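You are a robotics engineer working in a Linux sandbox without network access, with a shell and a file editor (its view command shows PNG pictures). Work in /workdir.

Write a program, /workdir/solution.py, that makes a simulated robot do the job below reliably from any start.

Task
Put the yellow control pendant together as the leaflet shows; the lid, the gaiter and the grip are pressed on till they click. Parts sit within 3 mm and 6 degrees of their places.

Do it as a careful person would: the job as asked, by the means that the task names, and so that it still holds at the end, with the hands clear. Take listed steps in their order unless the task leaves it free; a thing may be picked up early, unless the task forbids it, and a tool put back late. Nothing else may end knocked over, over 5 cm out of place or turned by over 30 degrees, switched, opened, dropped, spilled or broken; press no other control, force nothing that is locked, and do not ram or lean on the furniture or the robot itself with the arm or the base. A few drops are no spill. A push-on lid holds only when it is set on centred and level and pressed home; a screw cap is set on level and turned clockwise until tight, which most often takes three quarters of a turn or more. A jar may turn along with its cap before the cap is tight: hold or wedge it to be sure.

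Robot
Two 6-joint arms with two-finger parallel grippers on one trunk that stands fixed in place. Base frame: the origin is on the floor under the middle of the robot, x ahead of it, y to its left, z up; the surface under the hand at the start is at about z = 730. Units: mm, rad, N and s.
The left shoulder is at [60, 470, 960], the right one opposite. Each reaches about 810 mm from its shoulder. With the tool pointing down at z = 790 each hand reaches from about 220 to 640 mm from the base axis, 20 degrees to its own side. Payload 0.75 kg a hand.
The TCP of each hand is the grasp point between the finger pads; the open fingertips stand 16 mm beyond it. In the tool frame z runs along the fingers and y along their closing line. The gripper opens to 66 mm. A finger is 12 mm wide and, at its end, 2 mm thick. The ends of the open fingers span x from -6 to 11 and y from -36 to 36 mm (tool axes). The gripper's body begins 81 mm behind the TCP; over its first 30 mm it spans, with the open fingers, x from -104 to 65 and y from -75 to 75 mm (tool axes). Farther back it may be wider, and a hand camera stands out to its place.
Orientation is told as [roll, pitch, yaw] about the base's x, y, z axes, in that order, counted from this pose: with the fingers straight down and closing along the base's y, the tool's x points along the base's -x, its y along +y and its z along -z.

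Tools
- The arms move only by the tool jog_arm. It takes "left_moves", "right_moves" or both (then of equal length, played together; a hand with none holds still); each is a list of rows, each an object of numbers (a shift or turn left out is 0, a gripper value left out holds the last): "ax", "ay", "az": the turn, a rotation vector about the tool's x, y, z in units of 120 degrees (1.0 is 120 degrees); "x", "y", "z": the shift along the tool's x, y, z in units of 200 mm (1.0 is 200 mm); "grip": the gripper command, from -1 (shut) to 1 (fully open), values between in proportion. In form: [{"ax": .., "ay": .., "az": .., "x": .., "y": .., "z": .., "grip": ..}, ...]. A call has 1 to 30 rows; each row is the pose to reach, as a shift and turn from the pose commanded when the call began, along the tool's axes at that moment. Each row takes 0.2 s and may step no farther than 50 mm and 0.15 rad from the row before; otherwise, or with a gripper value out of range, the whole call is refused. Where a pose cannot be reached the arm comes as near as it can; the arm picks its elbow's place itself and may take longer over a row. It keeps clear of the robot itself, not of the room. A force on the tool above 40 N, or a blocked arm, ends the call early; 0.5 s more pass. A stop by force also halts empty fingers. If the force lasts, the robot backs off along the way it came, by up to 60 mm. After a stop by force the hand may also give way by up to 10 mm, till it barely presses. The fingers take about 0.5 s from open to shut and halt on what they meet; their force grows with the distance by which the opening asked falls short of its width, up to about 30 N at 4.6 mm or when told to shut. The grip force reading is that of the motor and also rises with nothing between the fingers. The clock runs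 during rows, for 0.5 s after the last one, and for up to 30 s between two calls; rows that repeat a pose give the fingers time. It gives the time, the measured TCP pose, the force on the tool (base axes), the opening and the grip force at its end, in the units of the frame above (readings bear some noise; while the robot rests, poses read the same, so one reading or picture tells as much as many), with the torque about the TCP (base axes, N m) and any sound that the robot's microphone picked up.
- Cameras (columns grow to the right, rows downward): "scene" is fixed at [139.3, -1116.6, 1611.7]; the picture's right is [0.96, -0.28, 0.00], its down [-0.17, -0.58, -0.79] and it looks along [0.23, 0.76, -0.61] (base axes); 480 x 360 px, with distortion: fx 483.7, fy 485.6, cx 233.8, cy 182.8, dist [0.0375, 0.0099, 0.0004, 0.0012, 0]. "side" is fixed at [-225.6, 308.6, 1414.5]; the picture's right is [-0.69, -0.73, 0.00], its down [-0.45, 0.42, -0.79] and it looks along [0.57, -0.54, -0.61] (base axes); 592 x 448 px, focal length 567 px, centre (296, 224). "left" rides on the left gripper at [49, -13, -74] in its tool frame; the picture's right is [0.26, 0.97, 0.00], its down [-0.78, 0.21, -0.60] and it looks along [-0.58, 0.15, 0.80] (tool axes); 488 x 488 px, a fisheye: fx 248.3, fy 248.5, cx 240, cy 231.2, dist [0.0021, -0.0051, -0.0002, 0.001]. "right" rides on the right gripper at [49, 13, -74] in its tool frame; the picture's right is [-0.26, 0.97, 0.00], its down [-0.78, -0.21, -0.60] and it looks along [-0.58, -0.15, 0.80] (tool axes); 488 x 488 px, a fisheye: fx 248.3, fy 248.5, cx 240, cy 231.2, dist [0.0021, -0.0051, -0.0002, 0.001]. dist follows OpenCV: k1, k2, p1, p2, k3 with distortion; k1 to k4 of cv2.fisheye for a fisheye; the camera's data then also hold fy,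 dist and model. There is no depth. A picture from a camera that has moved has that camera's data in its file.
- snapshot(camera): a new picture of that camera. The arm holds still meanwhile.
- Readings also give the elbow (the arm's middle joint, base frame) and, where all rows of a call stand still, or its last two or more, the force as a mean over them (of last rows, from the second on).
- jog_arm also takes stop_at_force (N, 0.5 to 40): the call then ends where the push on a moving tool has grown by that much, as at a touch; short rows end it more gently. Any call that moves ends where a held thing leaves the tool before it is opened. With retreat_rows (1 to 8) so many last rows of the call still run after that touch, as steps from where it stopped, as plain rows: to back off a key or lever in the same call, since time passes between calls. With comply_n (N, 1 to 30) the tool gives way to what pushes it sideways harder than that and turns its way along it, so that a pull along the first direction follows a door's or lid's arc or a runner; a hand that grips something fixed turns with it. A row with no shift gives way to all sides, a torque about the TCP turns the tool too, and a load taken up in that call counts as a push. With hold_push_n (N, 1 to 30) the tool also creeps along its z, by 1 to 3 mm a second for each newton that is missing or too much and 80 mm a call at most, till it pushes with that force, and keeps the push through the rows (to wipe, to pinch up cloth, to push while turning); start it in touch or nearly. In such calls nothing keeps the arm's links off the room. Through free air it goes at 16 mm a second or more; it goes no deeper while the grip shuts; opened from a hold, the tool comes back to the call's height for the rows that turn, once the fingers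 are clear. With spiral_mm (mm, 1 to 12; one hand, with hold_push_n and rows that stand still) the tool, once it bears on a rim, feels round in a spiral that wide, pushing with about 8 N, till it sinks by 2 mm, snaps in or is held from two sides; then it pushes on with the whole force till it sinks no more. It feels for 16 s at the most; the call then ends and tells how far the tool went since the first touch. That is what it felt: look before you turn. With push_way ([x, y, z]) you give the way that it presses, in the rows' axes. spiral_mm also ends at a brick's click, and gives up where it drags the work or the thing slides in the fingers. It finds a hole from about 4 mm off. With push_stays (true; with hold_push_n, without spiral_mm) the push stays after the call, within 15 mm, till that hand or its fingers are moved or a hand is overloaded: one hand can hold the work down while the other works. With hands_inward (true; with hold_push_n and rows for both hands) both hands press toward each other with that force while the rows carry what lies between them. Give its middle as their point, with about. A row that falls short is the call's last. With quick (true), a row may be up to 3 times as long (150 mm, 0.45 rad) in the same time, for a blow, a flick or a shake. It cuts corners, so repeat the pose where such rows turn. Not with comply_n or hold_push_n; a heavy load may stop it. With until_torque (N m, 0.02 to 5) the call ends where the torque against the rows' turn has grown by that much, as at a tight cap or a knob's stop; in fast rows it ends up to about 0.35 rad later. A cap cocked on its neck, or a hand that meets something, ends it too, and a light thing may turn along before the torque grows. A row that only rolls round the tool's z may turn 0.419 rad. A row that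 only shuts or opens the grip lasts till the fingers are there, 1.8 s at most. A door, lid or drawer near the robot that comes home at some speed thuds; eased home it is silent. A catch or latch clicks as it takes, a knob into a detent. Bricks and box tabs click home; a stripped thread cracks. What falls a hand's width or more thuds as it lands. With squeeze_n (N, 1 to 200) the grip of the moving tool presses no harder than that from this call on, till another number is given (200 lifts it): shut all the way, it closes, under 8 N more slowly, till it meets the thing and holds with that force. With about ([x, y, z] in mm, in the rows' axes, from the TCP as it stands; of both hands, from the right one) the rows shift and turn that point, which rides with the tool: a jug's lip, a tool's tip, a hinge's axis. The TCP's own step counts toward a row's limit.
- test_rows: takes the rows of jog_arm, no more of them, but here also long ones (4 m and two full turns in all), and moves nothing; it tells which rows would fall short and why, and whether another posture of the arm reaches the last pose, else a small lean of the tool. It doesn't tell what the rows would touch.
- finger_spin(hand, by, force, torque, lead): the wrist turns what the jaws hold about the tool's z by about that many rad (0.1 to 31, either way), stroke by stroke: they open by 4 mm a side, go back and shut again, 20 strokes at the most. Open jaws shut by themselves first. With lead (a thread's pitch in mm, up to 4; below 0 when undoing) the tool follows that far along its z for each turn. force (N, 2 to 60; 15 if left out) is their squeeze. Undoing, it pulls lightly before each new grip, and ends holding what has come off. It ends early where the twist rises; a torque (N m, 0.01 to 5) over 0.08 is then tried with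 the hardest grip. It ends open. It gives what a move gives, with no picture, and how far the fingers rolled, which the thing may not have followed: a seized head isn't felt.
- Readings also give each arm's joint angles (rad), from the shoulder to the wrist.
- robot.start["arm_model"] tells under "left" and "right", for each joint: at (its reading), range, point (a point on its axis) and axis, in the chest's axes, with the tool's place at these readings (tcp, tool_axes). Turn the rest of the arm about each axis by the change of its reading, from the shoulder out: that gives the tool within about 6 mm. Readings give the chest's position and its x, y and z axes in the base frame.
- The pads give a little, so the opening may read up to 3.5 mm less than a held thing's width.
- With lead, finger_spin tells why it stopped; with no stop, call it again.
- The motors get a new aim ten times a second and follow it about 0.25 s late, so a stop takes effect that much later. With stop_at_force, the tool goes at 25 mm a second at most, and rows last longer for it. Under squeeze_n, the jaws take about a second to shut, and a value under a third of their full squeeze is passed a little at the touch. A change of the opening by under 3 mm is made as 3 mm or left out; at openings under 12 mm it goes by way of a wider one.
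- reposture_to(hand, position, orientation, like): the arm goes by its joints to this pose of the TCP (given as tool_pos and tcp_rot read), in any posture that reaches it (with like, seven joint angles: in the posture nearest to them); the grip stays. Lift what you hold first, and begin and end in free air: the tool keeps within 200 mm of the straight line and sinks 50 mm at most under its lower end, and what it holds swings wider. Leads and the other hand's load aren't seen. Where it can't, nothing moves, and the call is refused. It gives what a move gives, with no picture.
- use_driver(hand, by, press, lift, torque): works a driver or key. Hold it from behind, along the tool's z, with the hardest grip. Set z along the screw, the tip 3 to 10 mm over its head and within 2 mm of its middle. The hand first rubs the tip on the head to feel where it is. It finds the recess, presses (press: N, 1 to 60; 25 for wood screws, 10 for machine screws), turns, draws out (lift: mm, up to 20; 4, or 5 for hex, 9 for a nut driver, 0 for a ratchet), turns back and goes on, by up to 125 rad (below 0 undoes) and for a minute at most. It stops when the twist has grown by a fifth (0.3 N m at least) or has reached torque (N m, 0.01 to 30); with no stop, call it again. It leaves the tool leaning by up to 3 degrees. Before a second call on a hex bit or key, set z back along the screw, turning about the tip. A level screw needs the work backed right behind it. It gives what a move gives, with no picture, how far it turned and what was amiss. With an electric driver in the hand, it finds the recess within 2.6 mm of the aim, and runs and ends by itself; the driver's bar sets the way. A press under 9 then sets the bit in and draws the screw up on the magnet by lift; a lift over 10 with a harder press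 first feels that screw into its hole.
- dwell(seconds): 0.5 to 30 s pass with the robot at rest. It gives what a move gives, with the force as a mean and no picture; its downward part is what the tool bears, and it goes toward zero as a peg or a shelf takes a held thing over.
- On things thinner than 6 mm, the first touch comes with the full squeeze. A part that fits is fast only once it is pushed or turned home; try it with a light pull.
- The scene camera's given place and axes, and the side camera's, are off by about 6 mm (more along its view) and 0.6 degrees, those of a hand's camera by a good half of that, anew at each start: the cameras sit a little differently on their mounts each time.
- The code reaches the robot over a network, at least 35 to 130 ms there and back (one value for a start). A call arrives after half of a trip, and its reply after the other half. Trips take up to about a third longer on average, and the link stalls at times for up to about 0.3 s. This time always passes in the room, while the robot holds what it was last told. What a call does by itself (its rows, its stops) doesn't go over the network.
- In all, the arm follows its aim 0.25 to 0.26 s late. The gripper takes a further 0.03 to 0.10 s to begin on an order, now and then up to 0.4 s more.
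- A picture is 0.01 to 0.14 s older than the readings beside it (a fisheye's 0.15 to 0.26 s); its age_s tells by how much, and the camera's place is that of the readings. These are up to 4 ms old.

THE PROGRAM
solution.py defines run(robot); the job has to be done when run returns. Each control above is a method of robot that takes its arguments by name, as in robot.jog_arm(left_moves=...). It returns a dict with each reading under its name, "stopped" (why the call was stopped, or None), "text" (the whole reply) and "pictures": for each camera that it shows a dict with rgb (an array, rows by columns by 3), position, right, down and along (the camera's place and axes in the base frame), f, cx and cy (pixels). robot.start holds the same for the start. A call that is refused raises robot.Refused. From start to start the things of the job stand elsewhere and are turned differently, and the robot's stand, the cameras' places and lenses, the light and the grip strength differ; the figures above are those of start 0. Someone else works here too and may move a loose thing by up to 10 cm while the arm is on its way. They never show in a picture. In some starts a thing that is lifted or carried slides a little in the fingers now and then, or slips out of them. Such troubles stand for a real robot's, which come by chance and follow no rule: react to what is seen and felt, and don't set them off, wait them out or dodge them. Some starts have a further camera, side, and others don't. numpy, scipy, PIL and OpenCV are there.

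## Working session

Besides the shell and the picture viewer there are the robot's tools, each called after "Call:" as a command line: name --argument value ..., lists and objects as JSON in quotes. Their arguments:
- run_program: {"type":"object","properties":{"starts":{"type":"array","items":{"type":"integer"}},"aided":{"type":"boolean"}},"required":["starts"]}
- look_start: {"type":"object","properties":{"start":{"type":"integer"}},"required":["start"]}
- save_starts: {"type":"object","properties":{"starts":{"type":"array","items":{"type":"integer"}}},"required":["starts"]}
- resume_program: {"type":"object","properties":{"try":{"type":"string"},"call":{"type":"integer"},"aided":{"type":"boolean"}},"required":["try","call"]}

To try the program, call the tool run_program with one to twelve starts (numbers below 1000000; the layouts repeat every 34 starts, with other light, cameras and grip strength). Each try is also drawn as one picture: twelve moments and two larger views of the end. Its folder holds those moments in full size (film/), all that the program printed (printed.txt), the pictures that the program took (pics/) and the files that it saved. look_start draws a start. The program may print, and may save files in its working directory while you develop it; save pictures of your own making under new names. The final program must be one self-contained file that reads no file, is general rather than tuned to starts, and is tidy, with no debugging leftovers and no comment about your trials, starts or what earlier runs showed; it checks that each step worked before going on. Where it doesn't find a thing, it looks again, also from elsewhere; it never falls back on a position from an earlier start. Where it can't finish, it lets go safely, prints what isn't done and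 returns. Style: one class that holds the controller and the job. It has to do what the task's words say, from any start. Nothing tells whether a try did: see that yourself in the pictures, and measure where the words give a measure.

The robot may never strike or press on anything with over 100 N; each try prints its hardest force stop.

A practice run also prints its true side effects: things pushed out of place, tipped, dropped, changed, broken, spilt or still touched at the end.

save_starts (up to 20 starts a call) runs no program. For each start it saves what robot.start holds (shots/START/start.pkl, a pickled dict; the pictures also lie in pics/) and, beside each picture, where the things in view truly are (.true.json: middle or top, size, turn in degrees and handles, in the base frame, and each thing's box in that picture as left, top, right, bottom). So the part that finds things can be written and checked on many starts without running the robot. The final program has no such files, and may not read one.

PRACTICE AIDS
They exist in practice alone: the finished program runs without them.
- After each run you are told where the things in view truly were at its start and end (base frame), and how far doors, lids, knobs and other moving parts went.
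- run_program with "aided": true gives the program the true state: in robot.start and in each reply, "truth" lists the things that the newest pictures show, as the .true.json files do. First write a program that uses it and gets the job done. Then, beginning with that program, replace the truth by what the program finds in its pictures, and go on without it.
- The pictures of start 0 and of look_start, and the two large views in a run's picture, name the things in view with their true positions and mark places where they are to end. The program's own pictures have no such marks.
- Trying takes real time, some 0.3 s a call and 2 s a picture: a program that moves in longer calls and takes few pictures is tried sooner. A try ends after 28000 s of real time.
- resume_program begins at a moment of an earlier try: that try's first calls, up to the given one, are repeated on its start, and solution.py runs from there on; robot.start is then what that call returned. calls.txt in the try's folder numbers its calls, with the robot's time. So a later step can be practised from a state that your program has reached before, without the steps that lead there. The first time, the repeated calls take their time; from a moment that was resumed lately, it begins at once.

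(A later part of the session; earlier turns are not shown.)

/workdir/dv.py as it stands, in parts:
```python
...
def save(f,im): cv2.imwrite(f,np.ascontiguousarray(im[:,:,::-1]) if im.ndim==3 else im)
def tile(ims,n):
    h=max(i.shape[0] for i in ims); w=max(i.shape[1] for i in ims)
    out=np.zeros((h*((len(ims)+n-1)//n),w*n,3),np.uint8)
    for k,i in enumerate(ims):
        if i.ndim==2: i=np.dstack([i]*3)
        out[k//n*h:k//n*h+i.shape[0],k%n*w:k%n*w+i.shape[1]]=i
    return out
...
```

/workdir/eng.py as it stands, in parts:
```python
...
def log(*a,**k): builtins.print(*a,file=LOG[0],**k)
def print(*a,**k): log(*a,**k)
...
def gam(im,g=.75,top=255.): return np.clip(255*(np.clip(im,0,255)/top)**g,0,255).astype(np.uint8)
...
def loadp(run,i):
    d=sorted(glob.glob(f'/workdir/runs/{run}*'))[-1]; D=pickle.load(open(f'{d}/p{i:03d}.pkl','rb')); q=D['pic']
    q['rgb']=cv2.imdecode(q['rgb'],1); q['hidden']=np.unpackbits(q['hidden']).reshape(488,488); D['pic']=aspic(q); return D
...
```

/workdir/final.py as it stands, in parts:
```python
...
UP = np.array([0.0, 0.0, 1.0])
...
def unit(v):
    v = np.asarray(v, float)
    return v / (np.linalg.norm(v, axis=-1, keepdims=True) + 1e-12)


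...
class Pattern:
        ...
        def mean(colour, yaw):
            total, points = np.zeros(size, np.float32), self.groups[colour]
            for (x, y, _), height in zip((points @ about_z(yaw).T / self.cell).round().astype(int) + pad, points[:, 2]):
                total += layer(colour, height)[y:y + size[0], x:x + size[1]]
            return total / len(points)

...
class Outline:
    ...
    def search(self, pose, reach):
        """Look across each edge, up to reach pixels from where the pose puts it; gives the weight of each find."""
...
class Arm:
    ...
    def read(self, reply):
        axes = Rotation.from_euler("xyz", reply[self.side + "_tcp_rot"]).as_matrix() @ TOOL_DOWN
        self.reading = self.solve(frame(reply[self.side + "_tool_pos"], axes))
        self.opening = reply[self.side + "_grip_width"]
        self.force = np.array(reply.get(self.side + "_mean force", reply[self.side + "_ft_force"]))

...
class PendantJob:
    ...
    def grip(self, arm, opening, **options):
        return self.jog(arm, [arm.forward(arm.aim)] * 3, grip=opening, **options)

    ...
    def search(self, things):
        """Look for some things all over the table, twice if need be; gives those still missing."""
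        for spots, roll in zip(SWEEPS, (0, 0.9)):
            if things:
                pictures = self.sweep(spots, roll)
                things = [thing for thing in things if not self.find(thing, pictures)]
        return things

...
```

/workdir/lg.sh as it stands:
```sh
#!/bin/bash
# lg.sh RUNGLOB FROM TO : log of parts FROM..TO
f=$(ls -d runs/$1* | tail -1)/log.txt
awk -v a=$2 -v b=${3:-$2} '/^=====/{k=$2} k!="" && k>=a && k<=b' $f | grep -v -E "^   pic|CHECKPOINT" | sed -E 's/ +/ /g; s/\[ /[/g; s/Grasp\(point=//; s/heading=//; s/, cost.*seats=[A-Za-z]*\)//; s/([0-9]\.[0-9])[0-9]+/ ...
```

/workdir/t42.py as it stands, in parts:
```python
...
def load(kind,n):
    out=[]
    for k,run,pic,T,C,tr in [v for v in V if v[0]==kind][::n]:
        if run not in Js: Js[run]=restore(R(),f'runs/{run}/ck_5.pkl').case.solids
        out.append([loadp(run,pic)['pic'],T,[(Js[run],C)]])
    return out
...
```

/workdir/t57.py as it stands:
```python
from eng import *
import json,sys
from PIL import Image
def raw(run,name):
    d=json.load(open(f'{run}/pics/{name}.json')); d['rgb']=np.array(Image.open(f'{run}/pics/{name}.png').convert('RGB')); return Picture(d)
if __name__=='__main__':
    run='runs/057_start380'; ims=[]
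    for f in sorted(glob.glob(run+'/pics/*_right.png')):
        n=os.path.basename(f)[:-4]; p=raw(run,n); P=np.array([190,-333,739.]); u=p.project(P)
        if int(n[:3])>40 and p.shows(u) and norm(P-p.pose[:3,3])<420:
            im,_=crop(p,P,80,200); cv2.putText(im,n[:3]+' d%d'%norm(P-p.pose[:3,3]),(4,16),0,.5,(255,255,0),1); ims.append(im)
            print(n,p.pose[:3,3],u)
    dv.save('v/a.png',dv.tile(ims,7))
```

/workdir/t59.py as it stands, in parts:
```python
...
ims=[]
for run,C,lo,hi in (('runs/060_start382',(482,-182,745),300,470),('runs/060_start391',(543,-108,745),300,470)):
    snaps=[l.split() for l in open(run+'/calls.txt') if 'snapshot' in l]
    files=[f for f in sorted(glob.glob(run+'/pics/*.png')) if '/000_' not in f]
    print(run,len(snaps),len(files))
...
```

View /workdir/v/a.png

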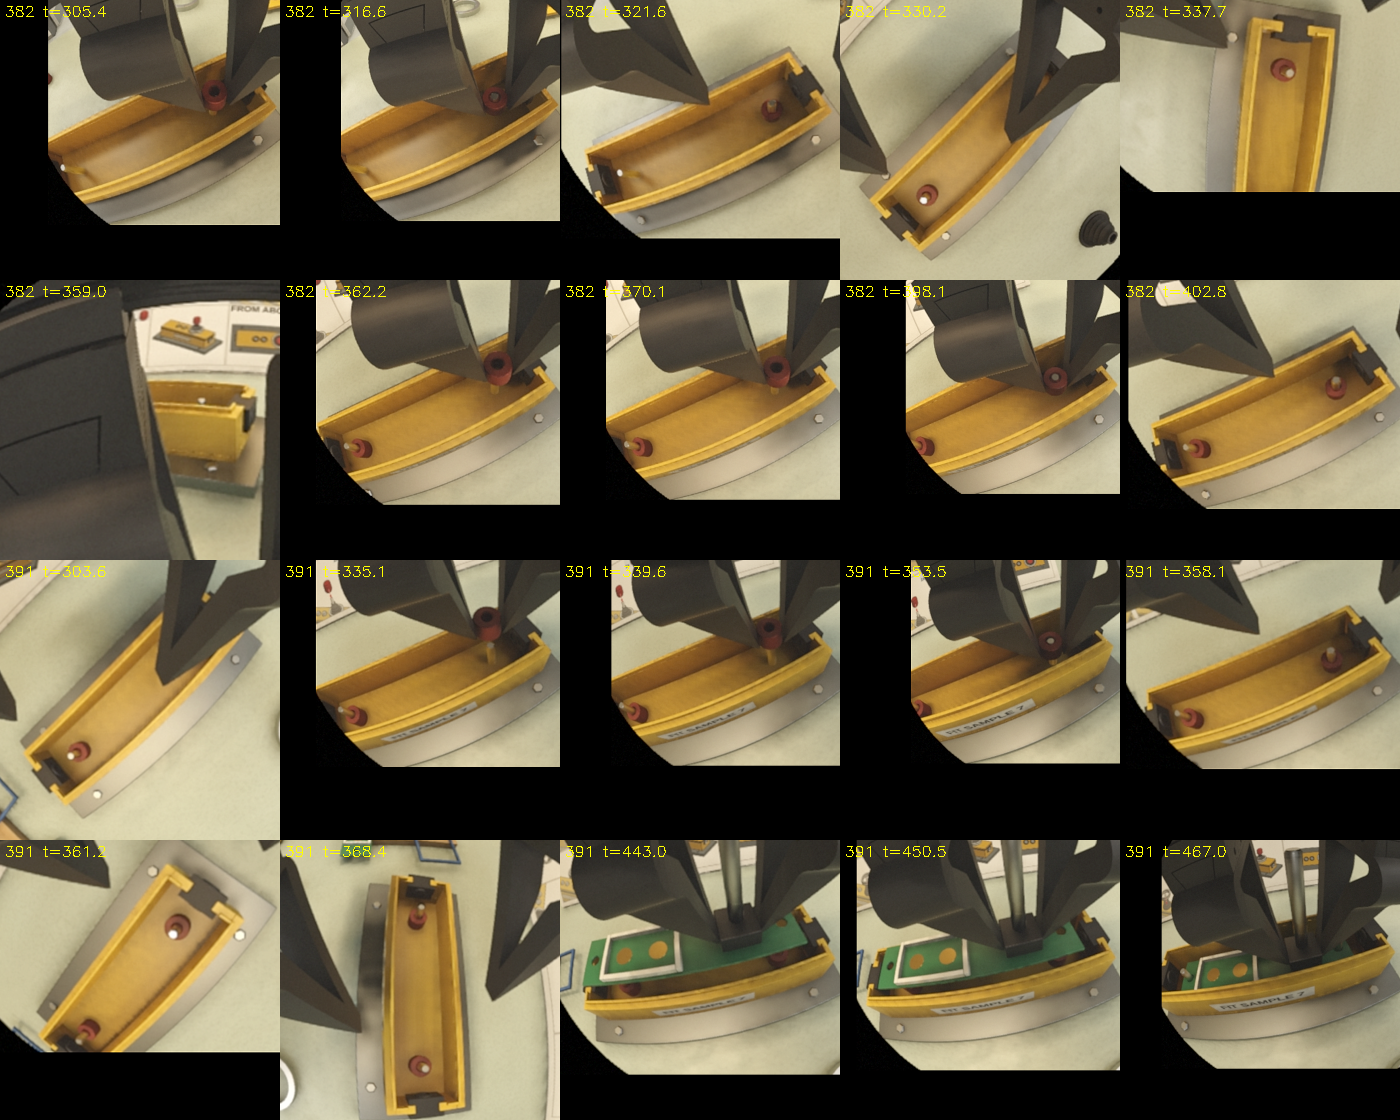

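```bash
cd /workdir && cat > solution.py <<'E'
def show(tag, r):
    print(tag, [l for l in r.get('text', '').splitlines() if 'heard' in l], r.get('right_grip_width'), r.get('right_tool_pos'), r.get('right_ft_force'))
    for t in r.get('truth') or []:
        if t['name'] in ('stick gaiter', 'pendant lid', 'clamp collar', 'stick grip'):
            print('   ', t['name'], t['centre'], t['foot_top_z'], 'tilt', t['tilt'])
def run(robot):
    show('resumed', robot.start)
    if robot.start['right_grip_width'] < 30:
        for z in (-3, -3, -3, -3, -3, -3, -3, -3, -3, -3, -3, -3, -3, -3):
            r = robot.jog_arm(right_moves=[{'z': z / 200}] * 2)
            print('eased', r['right_tool_pos'], r['right_ft_force'], [l for l in r['text'].splitlines() if 'heard' in l])
            if r['right_ft_force'][2] < -3:
                break
        show('light pull', robot.snapshot(camera='scene'))
        robot.jog_arm(right_moves=[{'grip': 0}] * 4)
        robot.jog_arm(right_moves=[{'z': -0.1}, {'z': -0.25}, {'z': -0.4}])
    show('free', robot.snapshot(camera='scene'))
E
```

```text
(no output)
```

Call:
resume_program --try "060_start391" --call 488 --aided true

```text
start 391: the program ran to its end; ended at 852 s after 17 calls; force stops 0; side effects: none; picture: runs/061_start391/film.png
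truly, at the start (base frame, mm): pendant case middle [544.0, -107.0, 754.0], turned -90.0 degrees; slot grommet middle [332.0, -157.0, 739.0], turned -62.0 degrees; damper ring middle [539.0, -257.0, 736.0], turned -129.0 degrees; slot grommet middle [380.0, -354.0, 739.0], turned -17.0 degrees; damper ring middle [503.0, -274.0, 736.0], turned 100.0 degrees; joystick board middle [466.0, 113.0, 779.0], turned 96.0 degrees; rubber keypad middle [441.0, -351.0, 744.0], turned -90.0 degrees; lid gasket middle [558.0, 140.0, 744.0], turned -80.0 degrees; clamp collar middle [417.0, -193.0, 734.0], turned 70.0 degrees; pendant lid middle [328.0, 77.0, 738.0], turned -93.0 degrees; stick gaiter middle [329.0, -212.0, 747.0], turned 98.0 degrees; stick grip middle [405.0, -10.0, 743.0], turned -158.0 degrees; wooden board rest middle [521.0, 134.0, 736.0], turned -80.0 degrees
truly, at the end (base frame, mm): pendant case middle [535.0, -113.0, 754.0], turned -93.0 degrees; slot grommet middle [540.0, -23.0, 765.0], turned 87.0 degrees; slot grommet middle [530.0, -203.0, 765.0], turned 87.0 degrees; joystick board middle [535.0, -113.0, 795.0], turned -93.0 degrees; rubber keypad middle [536.0, -88.0, 774.0], turned 87.0 degrees; lid gasket middle [535.0, -113.0, 776.0], turned 87.0 degrees; clamp collar middle [417.0, -193.0, 734.0], turned 70.0 degrees; pendant lid middle [535.0, -113.0, 779.0], turned -93.0 degrees; stick gaiter middle [533.0, -148.0, 800.0], turned 17.0 degrees; stick grip middle [405.0, -10.0, 743.0], turned -158.0 degrees; pendant leaflet middle [798.0, -59.0, 863.0], turned -93.0 degrees; wooden board rest middle [521.0, 134.0, 736.0], turned -80.0 degrees
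resumed ['heard: snap'] 12.4 [541.3, -149.5, 827.5] [3.2, 2.1, 19.9]
    clamp collar [417.0, -193.0, 734.0] [730.0, 739.0] tilt 0
    pendant lid [543.0, -108.0, 779.0] [771.0, 787.0] tilt 0
    stick gaiter [543.0, -143.0, 800.0] [783.0, 817.0] tilt 0
    stick grip [405.0, -10.0, 743.0] [730.0, 757.0] tilt 0
eased [541.3, -149.5, 827.4] [4.7, 2.6, 18.4] []
eased [541.2, -149.5, 827.5] [7.0, 5.3, 15.4] []
eased [541.1, -149.5, 827.5] [8.4, 5.0, 13.1] []
eased [541.0, -149.5, 827.5] [9.7, 6.1, 8.9] []
eased [540.9, -149.5, 827.5] [12.0, 7.4, 7.8] []
eased [540.6, -149.7, 827.5] [13.9, 9.0, 5.9] []
eased [539.8, -149.5, 827.8] [13.9, 9.6, 5.3] []
eased [538.3, -149.5, 828.7] [13.1, 9.5, 5.8] []
eased [534.2, -152.2, 827.6] [10.6, 7.5, 5.4] []
eased [534.1, -152.2, 827.6] [12.9, 8.2, 1.4] []
eased [533.9, -152.3, 827.7] [13.1, 8.5, 1.4] []
eased [531.2, -153.3, 827.8] [12.5, 9.0, -0.4] []
eased [530.1, -153.8, 827.7] [11.0, 8.8, -3.3] []
light pull [] None None None
    clamp collar [417.0, -193.0, 734.0] [730.0, 739.0] tilt 0
    pendant lid [535.0, -113.0, 779.0] [771.0, 787.0] tilt 0
    stick gaiter [533.0, -148.0, 800.0] [783.0, 817.0] tilt 0
    stick grip [405.0, -10.0, 743.0] [730.0, 757.0] tilt 0
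free [] None None None
    clamp collar [417.0, -193.0, 734.0] [730.0, 739.0] tilt 0
    pendant lid [535.0, -113.0, 779.0] [771.0, 787.0] tilt 0
    stick gaiter [533.0, -148.0, 800.0] [783.0, 817.0] tilt 0
    stick grip [405.0, -10.0, 743.0] [730.0, 757.0] tilt 0
```

```bash
cd /workdir && cp final.py solution.py && awk '$1>505' runs/060_start391/calls.txt | awk '{printf "%s:%s%s ",$1,$2,($4=="snapshot"?"P":"")}'; cat > t60.py <<'E'
from t57 import *
run='runs/060_start391'; ims=[]
snaps=[l.split() for l in open(run+'/calls.txt') if 'snapshot' in l]
files=[f for f in sorted(glob.glob(run+'/pics/*.png')) if '/000_' not in f]
for s,f in zip(snaps,files):
    if int(s[0])>=493:
        n=os.path.basename(f)[:-4]; p=raw(run,n)
        im=cv2.resize(gam(p.rgb)[::-1,::-1][130:470,74:414],(280,280),interpolation=cv2.INTER_AREA); cv2.putText(im,'%s t=%s'%(s[0],s[1]),(4,16),0,.5,(255,255,0),1); ims.append(im)
print(len(ims)); dv.save('v/a.png',dv.tile(ims[:25],5))
E
python t60.py; grep -h -A30 "===== 8 gaiter" runs/056_start31[78]/log.txt >/dev/null; for r in 056_start317 056_start318 056_start319; do ./lg.sh $r 8 8 | grep -E "step|press|eased|SOUND" | tail -6; done
```

```text
506:868.8P 507:870.5 508:871.9 509:873.2 510:877.8 511:877.8P 512:882.7 513:882.7P 514:888.3 515:888.3P 516:892.5 517:892.5P 518:904.0 519:904.1P 520:905.3 521:906.4 522:907.4 523:909.7 524:912.1 525:913.2 526:915.1 527:916.5 528:916.5P 529:921.5 530:921.5P 531:924.1 532:925.0 533:927.4 534:929.7 535:932.1 536:932.1P 537:934.9 538:937.2 539:939.6 540:941.9 541:944.3 542:945.4 543:946.4 544:947.3 545:948.3 546:949.2 547:950.2 548:951.1 549:952.1 550:953.0 551:954.0 552:954.0P 553:955.3 554:957.2 555:958.6 556:958.6P 557:963.1 558:963.2P 559:964.6 560:965.7 561:966.7 562:969.0 563:971.4 564:972.7 565:974.5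 566:975.8 567:975.9P 568:979.5 569:979.5P 570:982.2 571:983.1 572:985.5 573:987.8 574:990.2 575:990.2P 576:993.9 577:996.3 578:997.2 579:998.2 580:999.1 581:1000.1 582:1001.0 583:1002.0 584:1002.9 585:1002.9P 586:1009.5 587:1010.4 588:1010.5P 589:1017.0 590:1017.0P 591:1023.5 592:1023.5P 593:1030.0 594:1031.0 595:1031.0P 596:1037.5 597:1038.4 598:1039.3 599:1040.3 600:1041.2 601:1042.4 602:1043.9 603:1045.5 604:1047.0 605:1048.6 606:1049.9 607:1051.1 608:1052.6 609:1054.0 610:1054.0P 611:1058.8 23
[786.8] step 1.1 [-0.7 0.1 2.8 ] [0.3 0.6 1.4] 12.4 [-2.8 10.5 -13.4]
[787.7] step 1.1 [-0.2 0.4 2.6] [0. 0.3 3.4] 12.4 [-3.3 12.6 -15.4]
[790.5] press 12 [0.2 0. -0.3] [-2.0 -1.9 0.0] [1.8 1.1 14.6] 12.2
 SOUND 476 heard: snap
[792.0] press 20 [0.1 0.4 -1.3] [-4.1 -2.9 0.0] [2.2 2.6 21.5] 12.2
[793.4] eased [0.0 0.8 -1.4] [1.6 0.5 2.7]
[918.8] step 1.1 [0.0 0.9 1.8] [0.3 -0.2 1.9] 12.2 [6.7 -4.9 5.6]
[919.8] step 1.1 [0.0 0.9 1.7] [0.4 1.1 3.6] 12.2 [6.7 -4.9 5.6]
[922.7] press 12 [-0.3 0.1 -0.4] [1.6 -2.5 -6.9] [2.1 -0.8 16. ] 11.9
 SOUND 536 heard: snap
[924.3] press 20 [-0.5 0.0 -1.7] [2.9 -4.6 -5.0] [1.6 0.8 19.6] 11.9
[925.7] eased [-0.7 0.1 -1.4 ] [0.5 -0.2 1.6]
[941.2] step 1.1 [-0.2 0.9 2.2] [0.4 1.1 0.1] 12.4 [-8.5 -1.4 -5.8]
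[942.2] step 1.1 [-0.1 0.8 1.9] [-0.2 1.4 3.6] 12.7 [-8.5 -1.4 -5.8]
[945.0] press 12 [0.2 -0.2 -0.1] [1.4 2.9 -2.0] [-1.1 0.6 14.6] 12.1
 SOUND 542 heard: snap
[946.5] press 20 [0.4 -0.3 -1.0] [4.7 4.8 -3.0] [4.7 4.3 22.3] 12.1
[947.9] eased [0.3 0.0 -1.4] [3.2 4.2 4.7]
```

View /workdir/v/a.png

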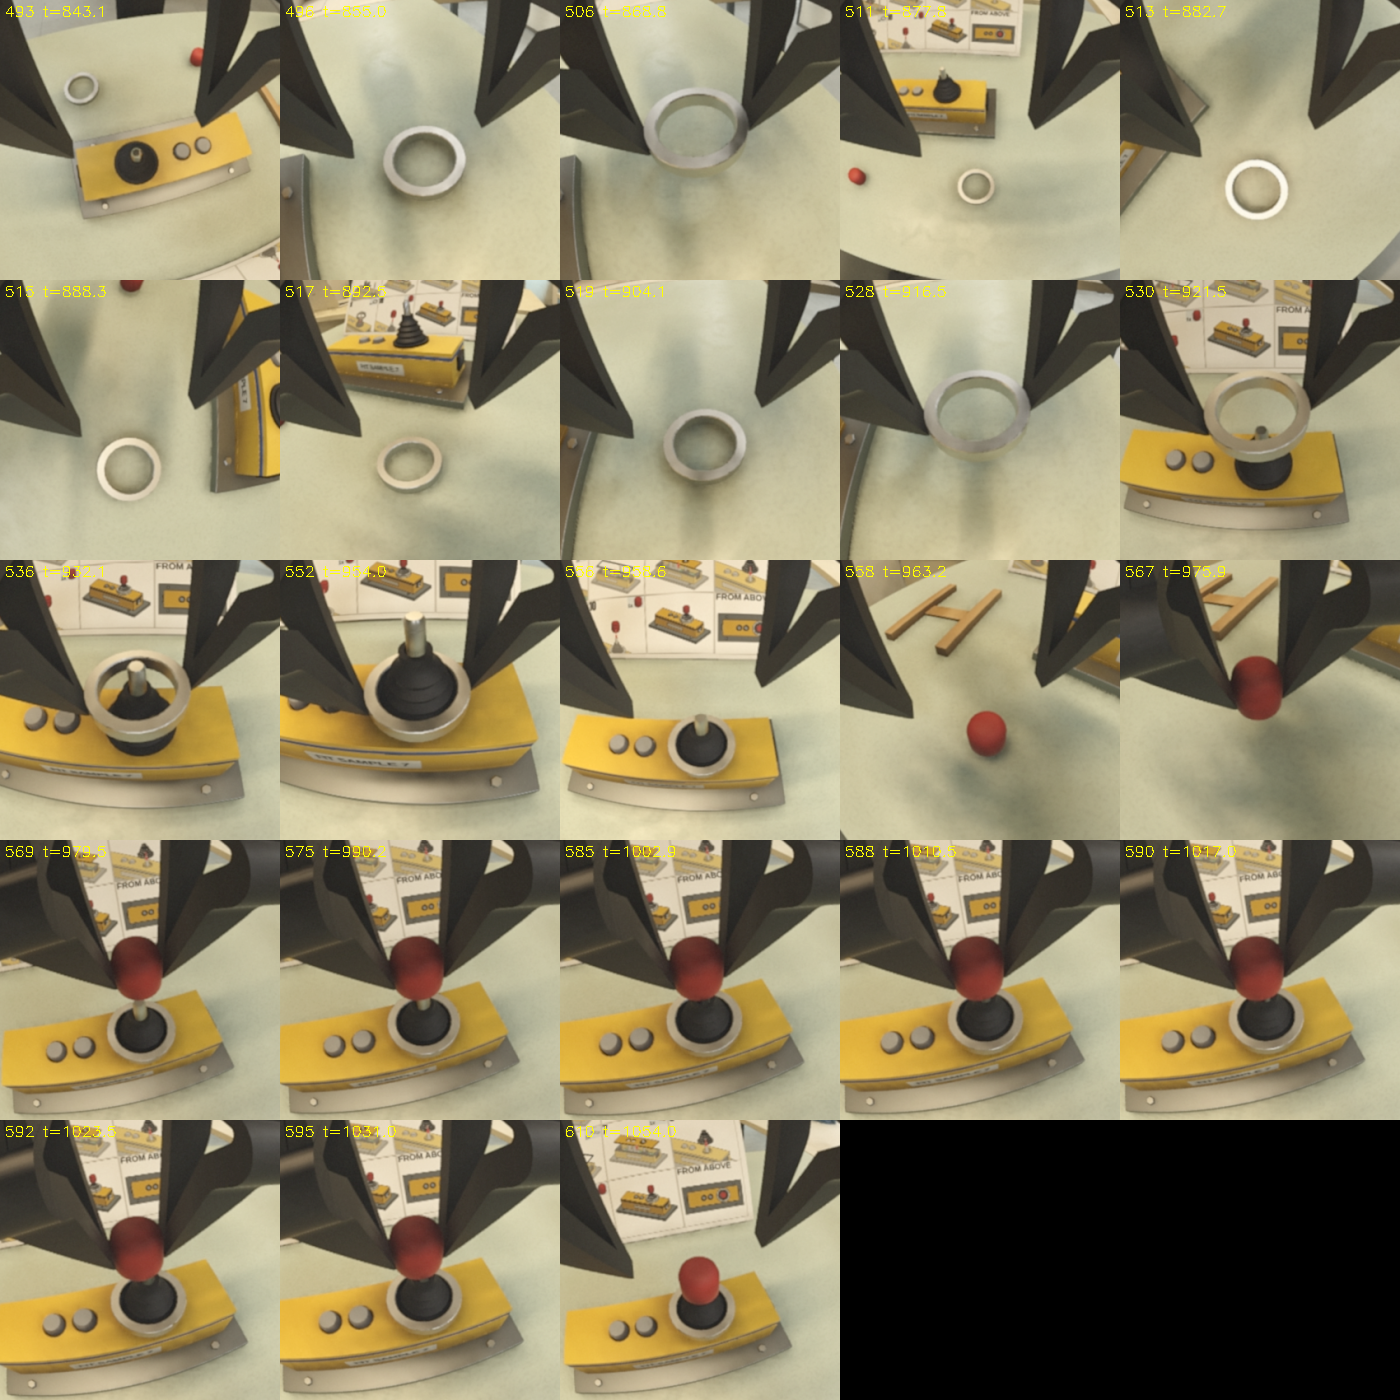

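```bash
cd /workdir && grep -h "SOUND" runs/*/log.txt | sed -E 's/.*SOUND [0-9]+ //' | sort | uniq -c | sort -rn | head; echo; for f in $(grep -l "SOUND.*pop" runs/*/log.txt); do awk -v f=$f '/^=====/{k=$3} /SOUND.*pop/{print f,k,$0}' $f; done; echo; grep -h "stick gaiter" runs/*/log.txt | grep -oE "(80[1-9])\.0\]" | sort | uniq -c; grep "stick gaiter.*80[1-4]\.0\]" runs/*/log.txt | cut -c1-170 | head; echo; python - <<'E'
import glob,re,collections,pickle
c=collections.Counter()
for f in sorted(glob.glob('runs/0[3-5]*/log.txt')):
    t=open(f).read()
    if '===== 10 grip' not in t: continue
    s=t.split('===== 10 grip')[1]; n=s.count('] wiggle')
    ps=sorted(glob.glob(f[:-7]+'p*.pkl'))
    z=None
    if ps:
        try:
            D=pickle.load(open(ps[-1],'rb')); z=tuple(u['centre'][2] for u in D['truth'] if u['name'] in('stick gaiter','clamp collar'))
        except Exception as e: z=str(e)[:20]
    c[(n,z)]+=1
for k in sorted(c,key=str): print(k,c[k])
E
```

```text
    295 heard: snap
     17 heard: thud
      3 heard: pop

runs/043_start213/log.txt lid    SOUND 530 heard: pop
runs/047_start223/log.txt lid    SOUND 580 heard: pop
runs/051_start255/log.txt grip    SOUND 648 heard: pop

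      4 801.0]
      1 804.0]
      2 805.0]
      4 806.0]
runs/033_start114/log.txt:   MOVED stick gaiter [421.0, -198.0, 883.0] -4.0 5 -> [420.0, -195.0, 801.0] -107.0 0
runs/049_start242/log.txt:   MOVED stick gaiter [433.0, -88.0, 862.0] 107.0 1 -> [435.0, -92.0, 801.0] 111.0 0
runs/049_start245/log.txt:   MOVED stick gaiter [463.0, -77.0, 862.0] 37.0 1 -> [464.0, -79.0, 801.0] 30.0 0
runs/049_start246/log.txt:   MOVED stick gaiter [480.0, -216.0, 806.0] 96.0 7 -> [482.0, -217.0, 801.0] 73.0 0
runs/051_start257/log.txt:   MOVED stick gaiter [396.0, -78.0, 804.0] -85.0 1 -> [397.0, -79.0, 800.0] -86.0 0

(0, (734.0, 747.0)) 4
(0, (791.0, 800.0)) 35
(1, (791.0, 800.0)) 53
(2, (791.0, 800.0)) 2
(20, (792.0, 801.0)) 1
(3, (791.0, 800.0)) 1
(4, (791.0, 800.0)) 1
(5, (791.0, 800.0)) 1
(6, (791.0, 800.0)) 1
```

```bash
cd /workdir
./lg.sh 051_start255 10 10 | grep -v "load\|travel" | head -90
```

```text
===== 10 grip cpu 85
[944.9] PLAN grip right -0.2 (0, 0, 7.5) 25 10.0 None
[950.0] locate grip 0.9 0.9 [-1.7 -1.0 -0.8 0.1 -1.1 -0.1]
[959.9] at grasp [0.3 0.9 1.1] [-1.2 -2.1 1.7]
[960.9] at grasp [0.2 0.7 -0.6] [-2. -2.6 0.3]
[962.7] closed 21.8 18.0 [1.0 1.8 -0.8] [-0.8 -0.9 0.8]
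[967.9] locate case 0.6 0.6 [0.5 -1.4 -1.3 3.4 -7.3 -0.1]
 WIDTH 555 right 22.0 -> 23.5 21.0 t 970.2
[978.4] locate case 0.7 0.7 [-0.9 1.5 1.8 7.1 -3.8 0.4]
[982.1] lined up [0.0 -0.3 17.0] [-0.9 -4.2 -3.2]
[983.1] step 1.1 [-0.1 -0.4 16.8] [0.3 -0.9 0.5] 23.5 [0.1 -6.1 3.5]
[984.1] step 1.1 [0.2 -0.2 15.3] [-0.2 0.2 0.7] 23.5 [0.0 -4.2 3.2]
[985.1] step 1.1 [0.1 -0.1 14.8] [0.4 0.1 1.2] 23.5 [0.0 -4.2 3.2]
[986.1] step 1.1 [0.3 0.1 13.9] [-0.2 0.3 0.7] 23.5 [-1.9 -4.2 2.7]
[987.0] step 1.1 [-0.0 0.2 12.0] [1.2 0.5 0.9] 23.5 [-2.0 -4.3 2.4]
[988.0] step 1.1 [-0.0 0.0 11.6] [-0.4 -0.6 2.6] 23.5 [-0.0 -4.3 2.8]
[989.0] step 1.1 [0.2 0.1 11.6 ] [-1.4 -0.9 4.5] 23.5 [-0.0 -2.3 1.7]
[989.0] glance 0.7 [0.1 -0.0 0.1 -0.4 -2.2 1.4]
[995.6] wiggle 1 [0.4 1.3 11.5] [-0.2 -0.8 3.3] 23.5
[996.6] step 0.7 [0.5 1.4 11.5] [-0.2 0.9 5.4] 23.5 [-5.1 7.1 4.8]
[996.6] glance 0.7 [-0.1 0.1 -0.0 -0.7 -0.0 -0.6]
[1003.2] wiggle 2 [-0.8 2.2 11.6] [-1.3 -0.5 3.6] 23.5
[1004.2] step 0.7 [-0.9 2.1 11.6] [-0.5 -0.4 3.4] 23.5 [0.3 9.2 -2.7]
[1004.2] glance 0.7 [0.1 -0.0 0.0 0.2 -0.3 0.1]
[1010.8] wiggle 3 [-0.8 3.1 11.5] [-1.4 0.3 4. ] 23.5
[1011.8] step 0.7 [-0.3 3.3 11.5] [-1.2 -1.4 6.8] 23.5 [-5.9 0.2 -4.2]
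[1011.8] glance 0.7 [-0.0 0.1 -0.1 -0.4 0.2 -0.6]
[1018.5] wiggle 4 [-0.1 3. 11.6] [-0.7 -0.7 7.4] 23.5
[1018.5] glance 0.7 [-0.0 0.0 0.0 0.2 0.1 0.3]
 WIDTH 581 right 23.5 -> 23.2 20.1 t 1025.1
[1025.1] wiggle 5 [-0.9 3.2 11.7] [1.3 1. 2.5] 23.2
[1026.1] step 1.1 [-0.8 3. 11.3] [-0.1 1.7 5.2] 23.2 [-1.2 -30.0 -10.3]
[1026.1] glance 0.7 [0.1 -0.3 -0.2 0.5 -0.4 0.7]
[1032.7] wiggle 6 [0.6 3.2 11.7] [1.8 0.9 7.6] 23.2
[1032.7] glance 0.7 [-0.0 -0.2 0.0 -0.8 1.4 -0.4]
[1039.3] wiggle 7 [-0.5 2.2 11.7] [-1.1 -1.6 5.7] 23.2
[1039.3] glance 0.7 [-0.1 0.7 0.3 0.5 -0.7 0.1]
[1045.9] wiggle 8 [0.8 3.6 11.5] [0.6 -0.5 7.1] 23.2
[1045.9] glance 0.7 [-0. -0.2 -0.1 -0.1 0.0 -0.7 ]
[1053.3] locate case 0.7 0.7 [0.0 -0. 0.0 0.8 0.3 0.6]
[1058.4] lined up [-0.2 -0.0 18.6] [2.3 -3.8 2.3 ]
[1059.5] down 17 [-0.5 -0.0 17.1] [-0.6 -0.8 0.6] 23.2
[1060.4] step 1.1 [0.0 0.6 16.7] [-0.3 -0.3 0. ] 23.2 [-3.6 -2.8 -3.6]
[1061.4] step 0 [-0.1 0.4 16.4] [0.5 0.2 1. ] 23.2 [-1.7 -2.9 -3.1]
[1062.4] step 1.1 [-0.3 0.3 15.2] [0.5 0.4 1. ] 23.2 [-1.8 -2.9 -3.3 ]
[1063.4] step 1.1 [-0.3 0.3 14.2] [1. 0.5 0.8] 23.2 [-1.8 -2.9 -3.4 ]
[1064.4] step 1.1 [-0.8 0.2 12.9] [0.7 -0.6 1.1] 23.2 [-3.8 -3.0 -4.1]
[1065.4] step 1.1 [-0.8 0.0 11.3] [-0.9 -0.6 2.2] 23.2 [-1.9 -4.0 -4.7]
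[1066.4] step 1.1 [-0.4 0.0 11.2] [0.2 -1.2 1.9] 23.2 [-1.9 -1.1 -5.8]
[1067.4] step 1.1 [-0.3 0.2 11.2] [-2.3 -1.4 4.5] 23.2 [-1.9 -1.1 -5.8]
[1067.4] glance 0.7 [-0.0 -0.1 -0.0 -0.7 1.4 0.1]
[1074.0] wiggle 1 [-1.1 1.0 11.6] [-1.8 -1.7 3. ] 23.2
[1075.0] step 1.1 [-0.4 0.9 11.6] [-1.2 -0.3 4.4] 23.2 [6.7 7.4 -3.7]
[1075.0] glance 0.7 [0.0 -0.2 0.0 0.5 0.8 -0.4]
[1081.5] wiggle 2 [1.4 2.3 11.7 ] [0.6 0.4 6.7] 23.2
[1081.5] glance 0.7 [0.0 0.2 -0.1 -0.4 -0.7 -0.2]
[1088.1] wiggle 3 [0.1 2.5 11.8] [-0.5 -0.7 5.7] 23.2
[1088.1] glance 0.7 [-0.1 0.0 0.1 0.7 2.1 0.7]
[1094.7] wiggle 4 [0.5 3.2 11.8] [-1.6 -0.5 5.9] 23.2
[1094.7] glance 0.7 [-0.0 -0.1 -0.1 -1.0 -0.0 0.9]
[1101.3] wiggle 5 [-0.5 2.6 11.8] [-0.1 -0.6 5.7] 23.2
[1101.3] glance 0.7 [0.1 -0. -0.0 0.3 0.0 -0.5]
[1108.0] wiggle 6 [1.0 2.3 11.9] [0.5 1.6 3.3] 23.2
[1108.9] step 0.7 [0.4 2.4 12.1] [-2. -2. 6.] 23.2 [7.3 -4.8 -7.4]
[1108.9] glance 0.7 [0.0 -0.0 0.2 -1.1 -1.0 0.0]
[1115.5] wiggle 7 [-0.8 0.9 11.3] [-2.6 -1.6 5.3] 23.2
[1116.5] step 0.7 [-0.6 0.9 11.3] [-1.8 -2.1 4.9] 23.2 [16.5 -8.4 -7.1]
[1116.5] glance 0.7 [0.0 0.2 -0.1 0.4 -0.2 -0.2]
[1123.0] wiggle 8 [0.0 1.2 11.7] [1. 0. 5.2] 23.2
[1124.0] step 0.7 [0.1 1.2 11.8 ] [-0.1 -1. 7. ] 23.2 [8.2 -2.3 -12.3]
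[1124.0] glance 0.7 [-0.0 -0.0 0.1 0.3 0.2 -0.5]
[1131.3] locate case 0.7 0.7 [0.0 0.0 -0.0 1.0 -1.0 1.9]
[1136.5] lined up [0.4 0.0 19.8] [5.9 2.2 -6.3]
[1137.5] down 17 [0.1 -0.1 17.1] [0.2 1. 1. ] 23.2
[1138.4] step 1.1 [-0.4 -0.4 14.1] [0.4 -0.1 1.4] 23.2 [-3.9 -1.8 2.9]
[1139.4] step 1.1 [-0.2 0.0 14.1] [0.4 1.2 0.5] 23.2 [-5.9 0.2 4.2]
[1140.4] step 1.1 [-0.0 0.2 12.9] [-0.5 -0.6 0. ] 23.2 [-5.9 0.2 4.1]
[1141.4] step 1.1 [0.1 0.4 11.4] [0.1 -0.6 1.9] 23.2 [-5.8 2.1 1.8]
[1142.4] step 1.1 [0.6 0.5 11.3] [0.4 0.3 4.6] 23.2 [-5.8 4.1 1.8]
[1142.4] glance 0.7 [-0.0 -0.1 -0.1 -0.6 2.1 -2.5]
[1149.0] wiggle 1 [0.7 1.2 11.5] [-0.7 -0.9 4.2] 23.2
[1149.0] glance 0.7 [-0.0 0.2 -0.2 0.4 0.0 -0.6]
 WIDTH 643 right 23.2 -> 23.5 20.4 t 1155.5
[1155.5] wiggle 2 [-0.1 2.0 12.1] [-0.5 -0.4 3.7] 23.5
[1156.5] step 0.7 [-0.1 2.0 12.0] [0.9 1.7 6. ] 23.5 [-5.7 -12.3 -6.5]
[1156.5] glance 0.7 [-0.2 -0.4 0.2 -0.4 1.2 2.4 ]
[1163.1] wiggle 3 [-0.8 1.0 11.8] [-2. -0.9 5. ] 23.5
[1163.1] glance 0.7 [0.0 0.0 0.1 0.1 1.1 0.4]
 SOUND 648 heard: pop
[1169.7] wiggle 4 [-2.3 -1.5 6.1] [-0.2 -0.1 0.2] 23.5
```

```bash
cd /workdir && for r in 043_start213 047_start223; do grep -B7 -A5 "heard: pop" runs/$r/log.txt | grep -v "^   pic" | sed -E 's/ +/ /g' | cut -c1-120; echo; done; grep -n "note(" src/h_job.py | cut -c1-190 | sed -n 8,20p
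```

```text
[948.5] step 1.1 [0.23 0.82 5.79] [ 1.1 0.2 -0.7] 53.5 [-9.19 5.69 4.75]
[949.5] step 1.1 [-0.2 0.42 3.99] [ 0.7 -1.1 0.8] 53.5 [-9.54 1.36 -1.17]
[950.5] step 1.1 [-0.2 0.52 3.68] [ 0.5 -0.9 1.8] 53.5 [-9.55 1.35 -1.18]
[951.6] step 1.1 [-0.21 0.73 3.08] [ 0. -0.7 5. ] 53.5 [-9.57 1.34 -1.22]
[954.4] press 12 [-0.01 -0.01 -0.4 ] [-2.05 -0.01 -0.04] [-0.8 -1.6 14.4] 53.5
 SOUND 529 heard: snap
[956.0] press 20 [ 0.42 -0.22 -1.48] [-0.64 4.06 -2.87] [ 1.7 0.4 21.5] 53.2
 SOUND 530 heard: pop
[957.4] eased [ 0.41 -0.22 -0.99] [-2.3 -1.5 8.5]
[957.4] load 0.791 True [ 0.17 -0.05 0.04 -1.94 -9.71 -0.6 ] 53.2
[957.4] end [0.25 0.44 2.02]
 SOUND 532 heard: snap

[1029.2] glance 0.543 [ 0.36 -0.43 1.07 3.98 3.27 -7.12]
[1035.6] wiggle 1 [-1.01 -0.47 1.47] [-1.8 -1.6 1.5] 53.3
[1036.6] step 1.1 [-0.91 -0.47 1.57] [-1.6 -2.1 2.1] 53.3 [-7.34 0.64 -1.86]
[1037.5] step 1.1 [-0.65 -0.02 1.48] [-0.9 -1.1 5.9] 53.3 [-10.12 1.6 -3.81]
[1040.3] press 12 [-0.09 -0.01 -0.3 ] [1. 0.04 0.08] [-0.5 -0.8 16.1] 53.3
 SOUND 579 heard: snap
[1041.9] press 20 [-0.08 -0.52 -1.1 ] [1.07 0.12 0.25] [ 3.7 3.6 22.9] 53.3
 SOUND 580 heard: pop
[1043.2] eased [-0.19 -0.31 -0.79] [-0.8 -0.2 6.4]
[1043.2] load 0.843 True [-0.09 -0.04 0.1 -1.12 9.95 -1.94] 53.3
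[1043.2] end [-0.76 -0.39 0.69]
 SOUND 582 heard: snap

192:        self.note('glance', agreement, gap(self.case.pose, pose) * [1, 1, 1, 1e3, 1e3, 1e3])
207:        self.note('lined up', self.miss(arm), gap(arm.pose, self.over_seat(arm, 0))[3:] * 1e3)
231:                self.note('step', stride, self.miss(arm), arm.force, arm.opening, turn_vector(self.over_seat(arm, 0) @ inverse(arm.pose)) * 1e3)
242:            self.note('wiggle', rubs, self.miss(arm), arm.force, arm.opening)
251:                self.note('rubbed', self.miss(arm), arm.force)
273:                self.note('down', height, self.miss(arm), arm.force, arm.opening)
281:        self.note('end', self.miss(arm))
355:                self.note('TROUBLE', trouble, self.versus(thing))
```

```bash
cd /workdir && cat > t61.py <<'E'
from eng import *
def vec(s): return np.array([float(x) for x in s.split()])
rows=[]
for f in sorted(glob.glob('runs/0[3-5]*/log.txt')):
    t=open(f).read()
    if '===== 10 grip' not in t or 'SLIP grip' in t: continue
    s=t.split('===== 10 grip')[1]; L=s.splitlines()
    ev=[(m[1],vec(m[2]),vec(m[3])) for l in L if (m:=re.search(r'\] (step|wiggle) \S+ \[([^\]]*)\] \[([^\]]*)\]',l))]
    if not ev: continue
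    w=[i for i,e in enumerate(ev) if e[0]=='wiggle']
    catch=ev[w[0]-1][1] if w else None
    tail=[e for e in ev if e[1][2]<8]
    if not tail: continue
    pics=[int(m[1]) for l in L if (m:=re.search(r'pic (\d+) call',l))]
    try: D=loadp(f.split('/')[1],pics[3])
    except Exception: continue
    R=D['tool'][:3,:3]; yx=unit(R[:,1]*[1,1,0]); xx=np.cross(UP,yx); xx*=np.sign(xx@R[:,0])
    e=np.mean([x[1] for x in tail],0); F=np.mean([x[2] for x in tail],0)
    rows.append((len(w),catch[2] if w else np.nan,e@xx,e@yx,F@xx,F@yx,np.degrees(np.arcsin(R[2,0])), *( (catch@xx,catch@yx) if w else (np.nan,)*2)))
r=np.array(rows); print(len(r))
print('catch heights',np.nanpercentile(r[:,1],[0,10,25,50,75,90,100]))
for n in (0,1,2):
    k=r[:,0]==n if n<2 else r[:,0]>=2
    print(n,k.sum(),'end offset x,y / force mean',r[k,2:6].mean(0),'sd',r[k,2:6].std(0),'tilt',r[k,6].mean())
print(r[r[:,0]>=2].round(1))
print('corr with tilt',np.polyfit(r[:,6],r[:,2],1),np.percentile(r[:,6],[0,25,50,75,100]))
E
python t61.py; python - <<'E'
import glob,re
n=0
for f in glob.glob('/workdir/runs/*/log.txt'):
    L=open(f).read().splitlines()
    for a,b in zip(L,L[1:]+['']):
        m=re.search(r'SOUND (\d+) (.*)',a)
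        if m and any(re.search(r'pic \d+ call %s$'%m[1],x) for x in L): print(f,a); n+=1
print('sounds in snapshots',n)
E
```

```text
93
catch heights [ 9.36  9.53  9.77 10.3  10.88 11.76 14.95]
0 34 end offset x,y / force mean [-0.32  0.06  0.04  0.01] sd [0.62 0.65 0.53 0.56] tilt -2.990222131324648
1 52 end offset x,y / force mean [-0.46 -0.25 -0.18  0.08] sd [0.68 0.54 0.57 0.87] tilt -3.3878959523570087
2 7 end offset x,y / force mean [-0.74 -0.33 -1.03 -0.69] sd [0.8  0.69 0.66 1.15] tilt -13.47094072459657
[[  2.   10.4  -0.5   0.8  -0.8   1.2  -2.6   0.2   0.9]
 [  3.   12.2  -1.5   0.2  -2.2  -2.8 -18.6   1.    1.5]
 [  2.   11.8  -1.3   0.1  -0.8  -0.6 -12.1  -0.4   0.3]
 [  4.   15.   -0.6  -0.3  -1.7  -1.5 -23.   -0.4  -0.1]
 [ 20.   11.6   0.9  -0.9  -0.1  -0.2 -13.6  -0.2   0.2]
 [  6.   12.1  -0.7  -0.7  -0.6  -0.1 -11.2  -0.6   0.2]
 [  5.   11.6  -1.6  -1.4  -0.9  -0.7 -13.2   0.4  -0.5]]
corr with tilt [ 0.02 -0.34] [-35.17 -12.13  -1.56  -0.45  23.45]
sounds in snapshots 0
```

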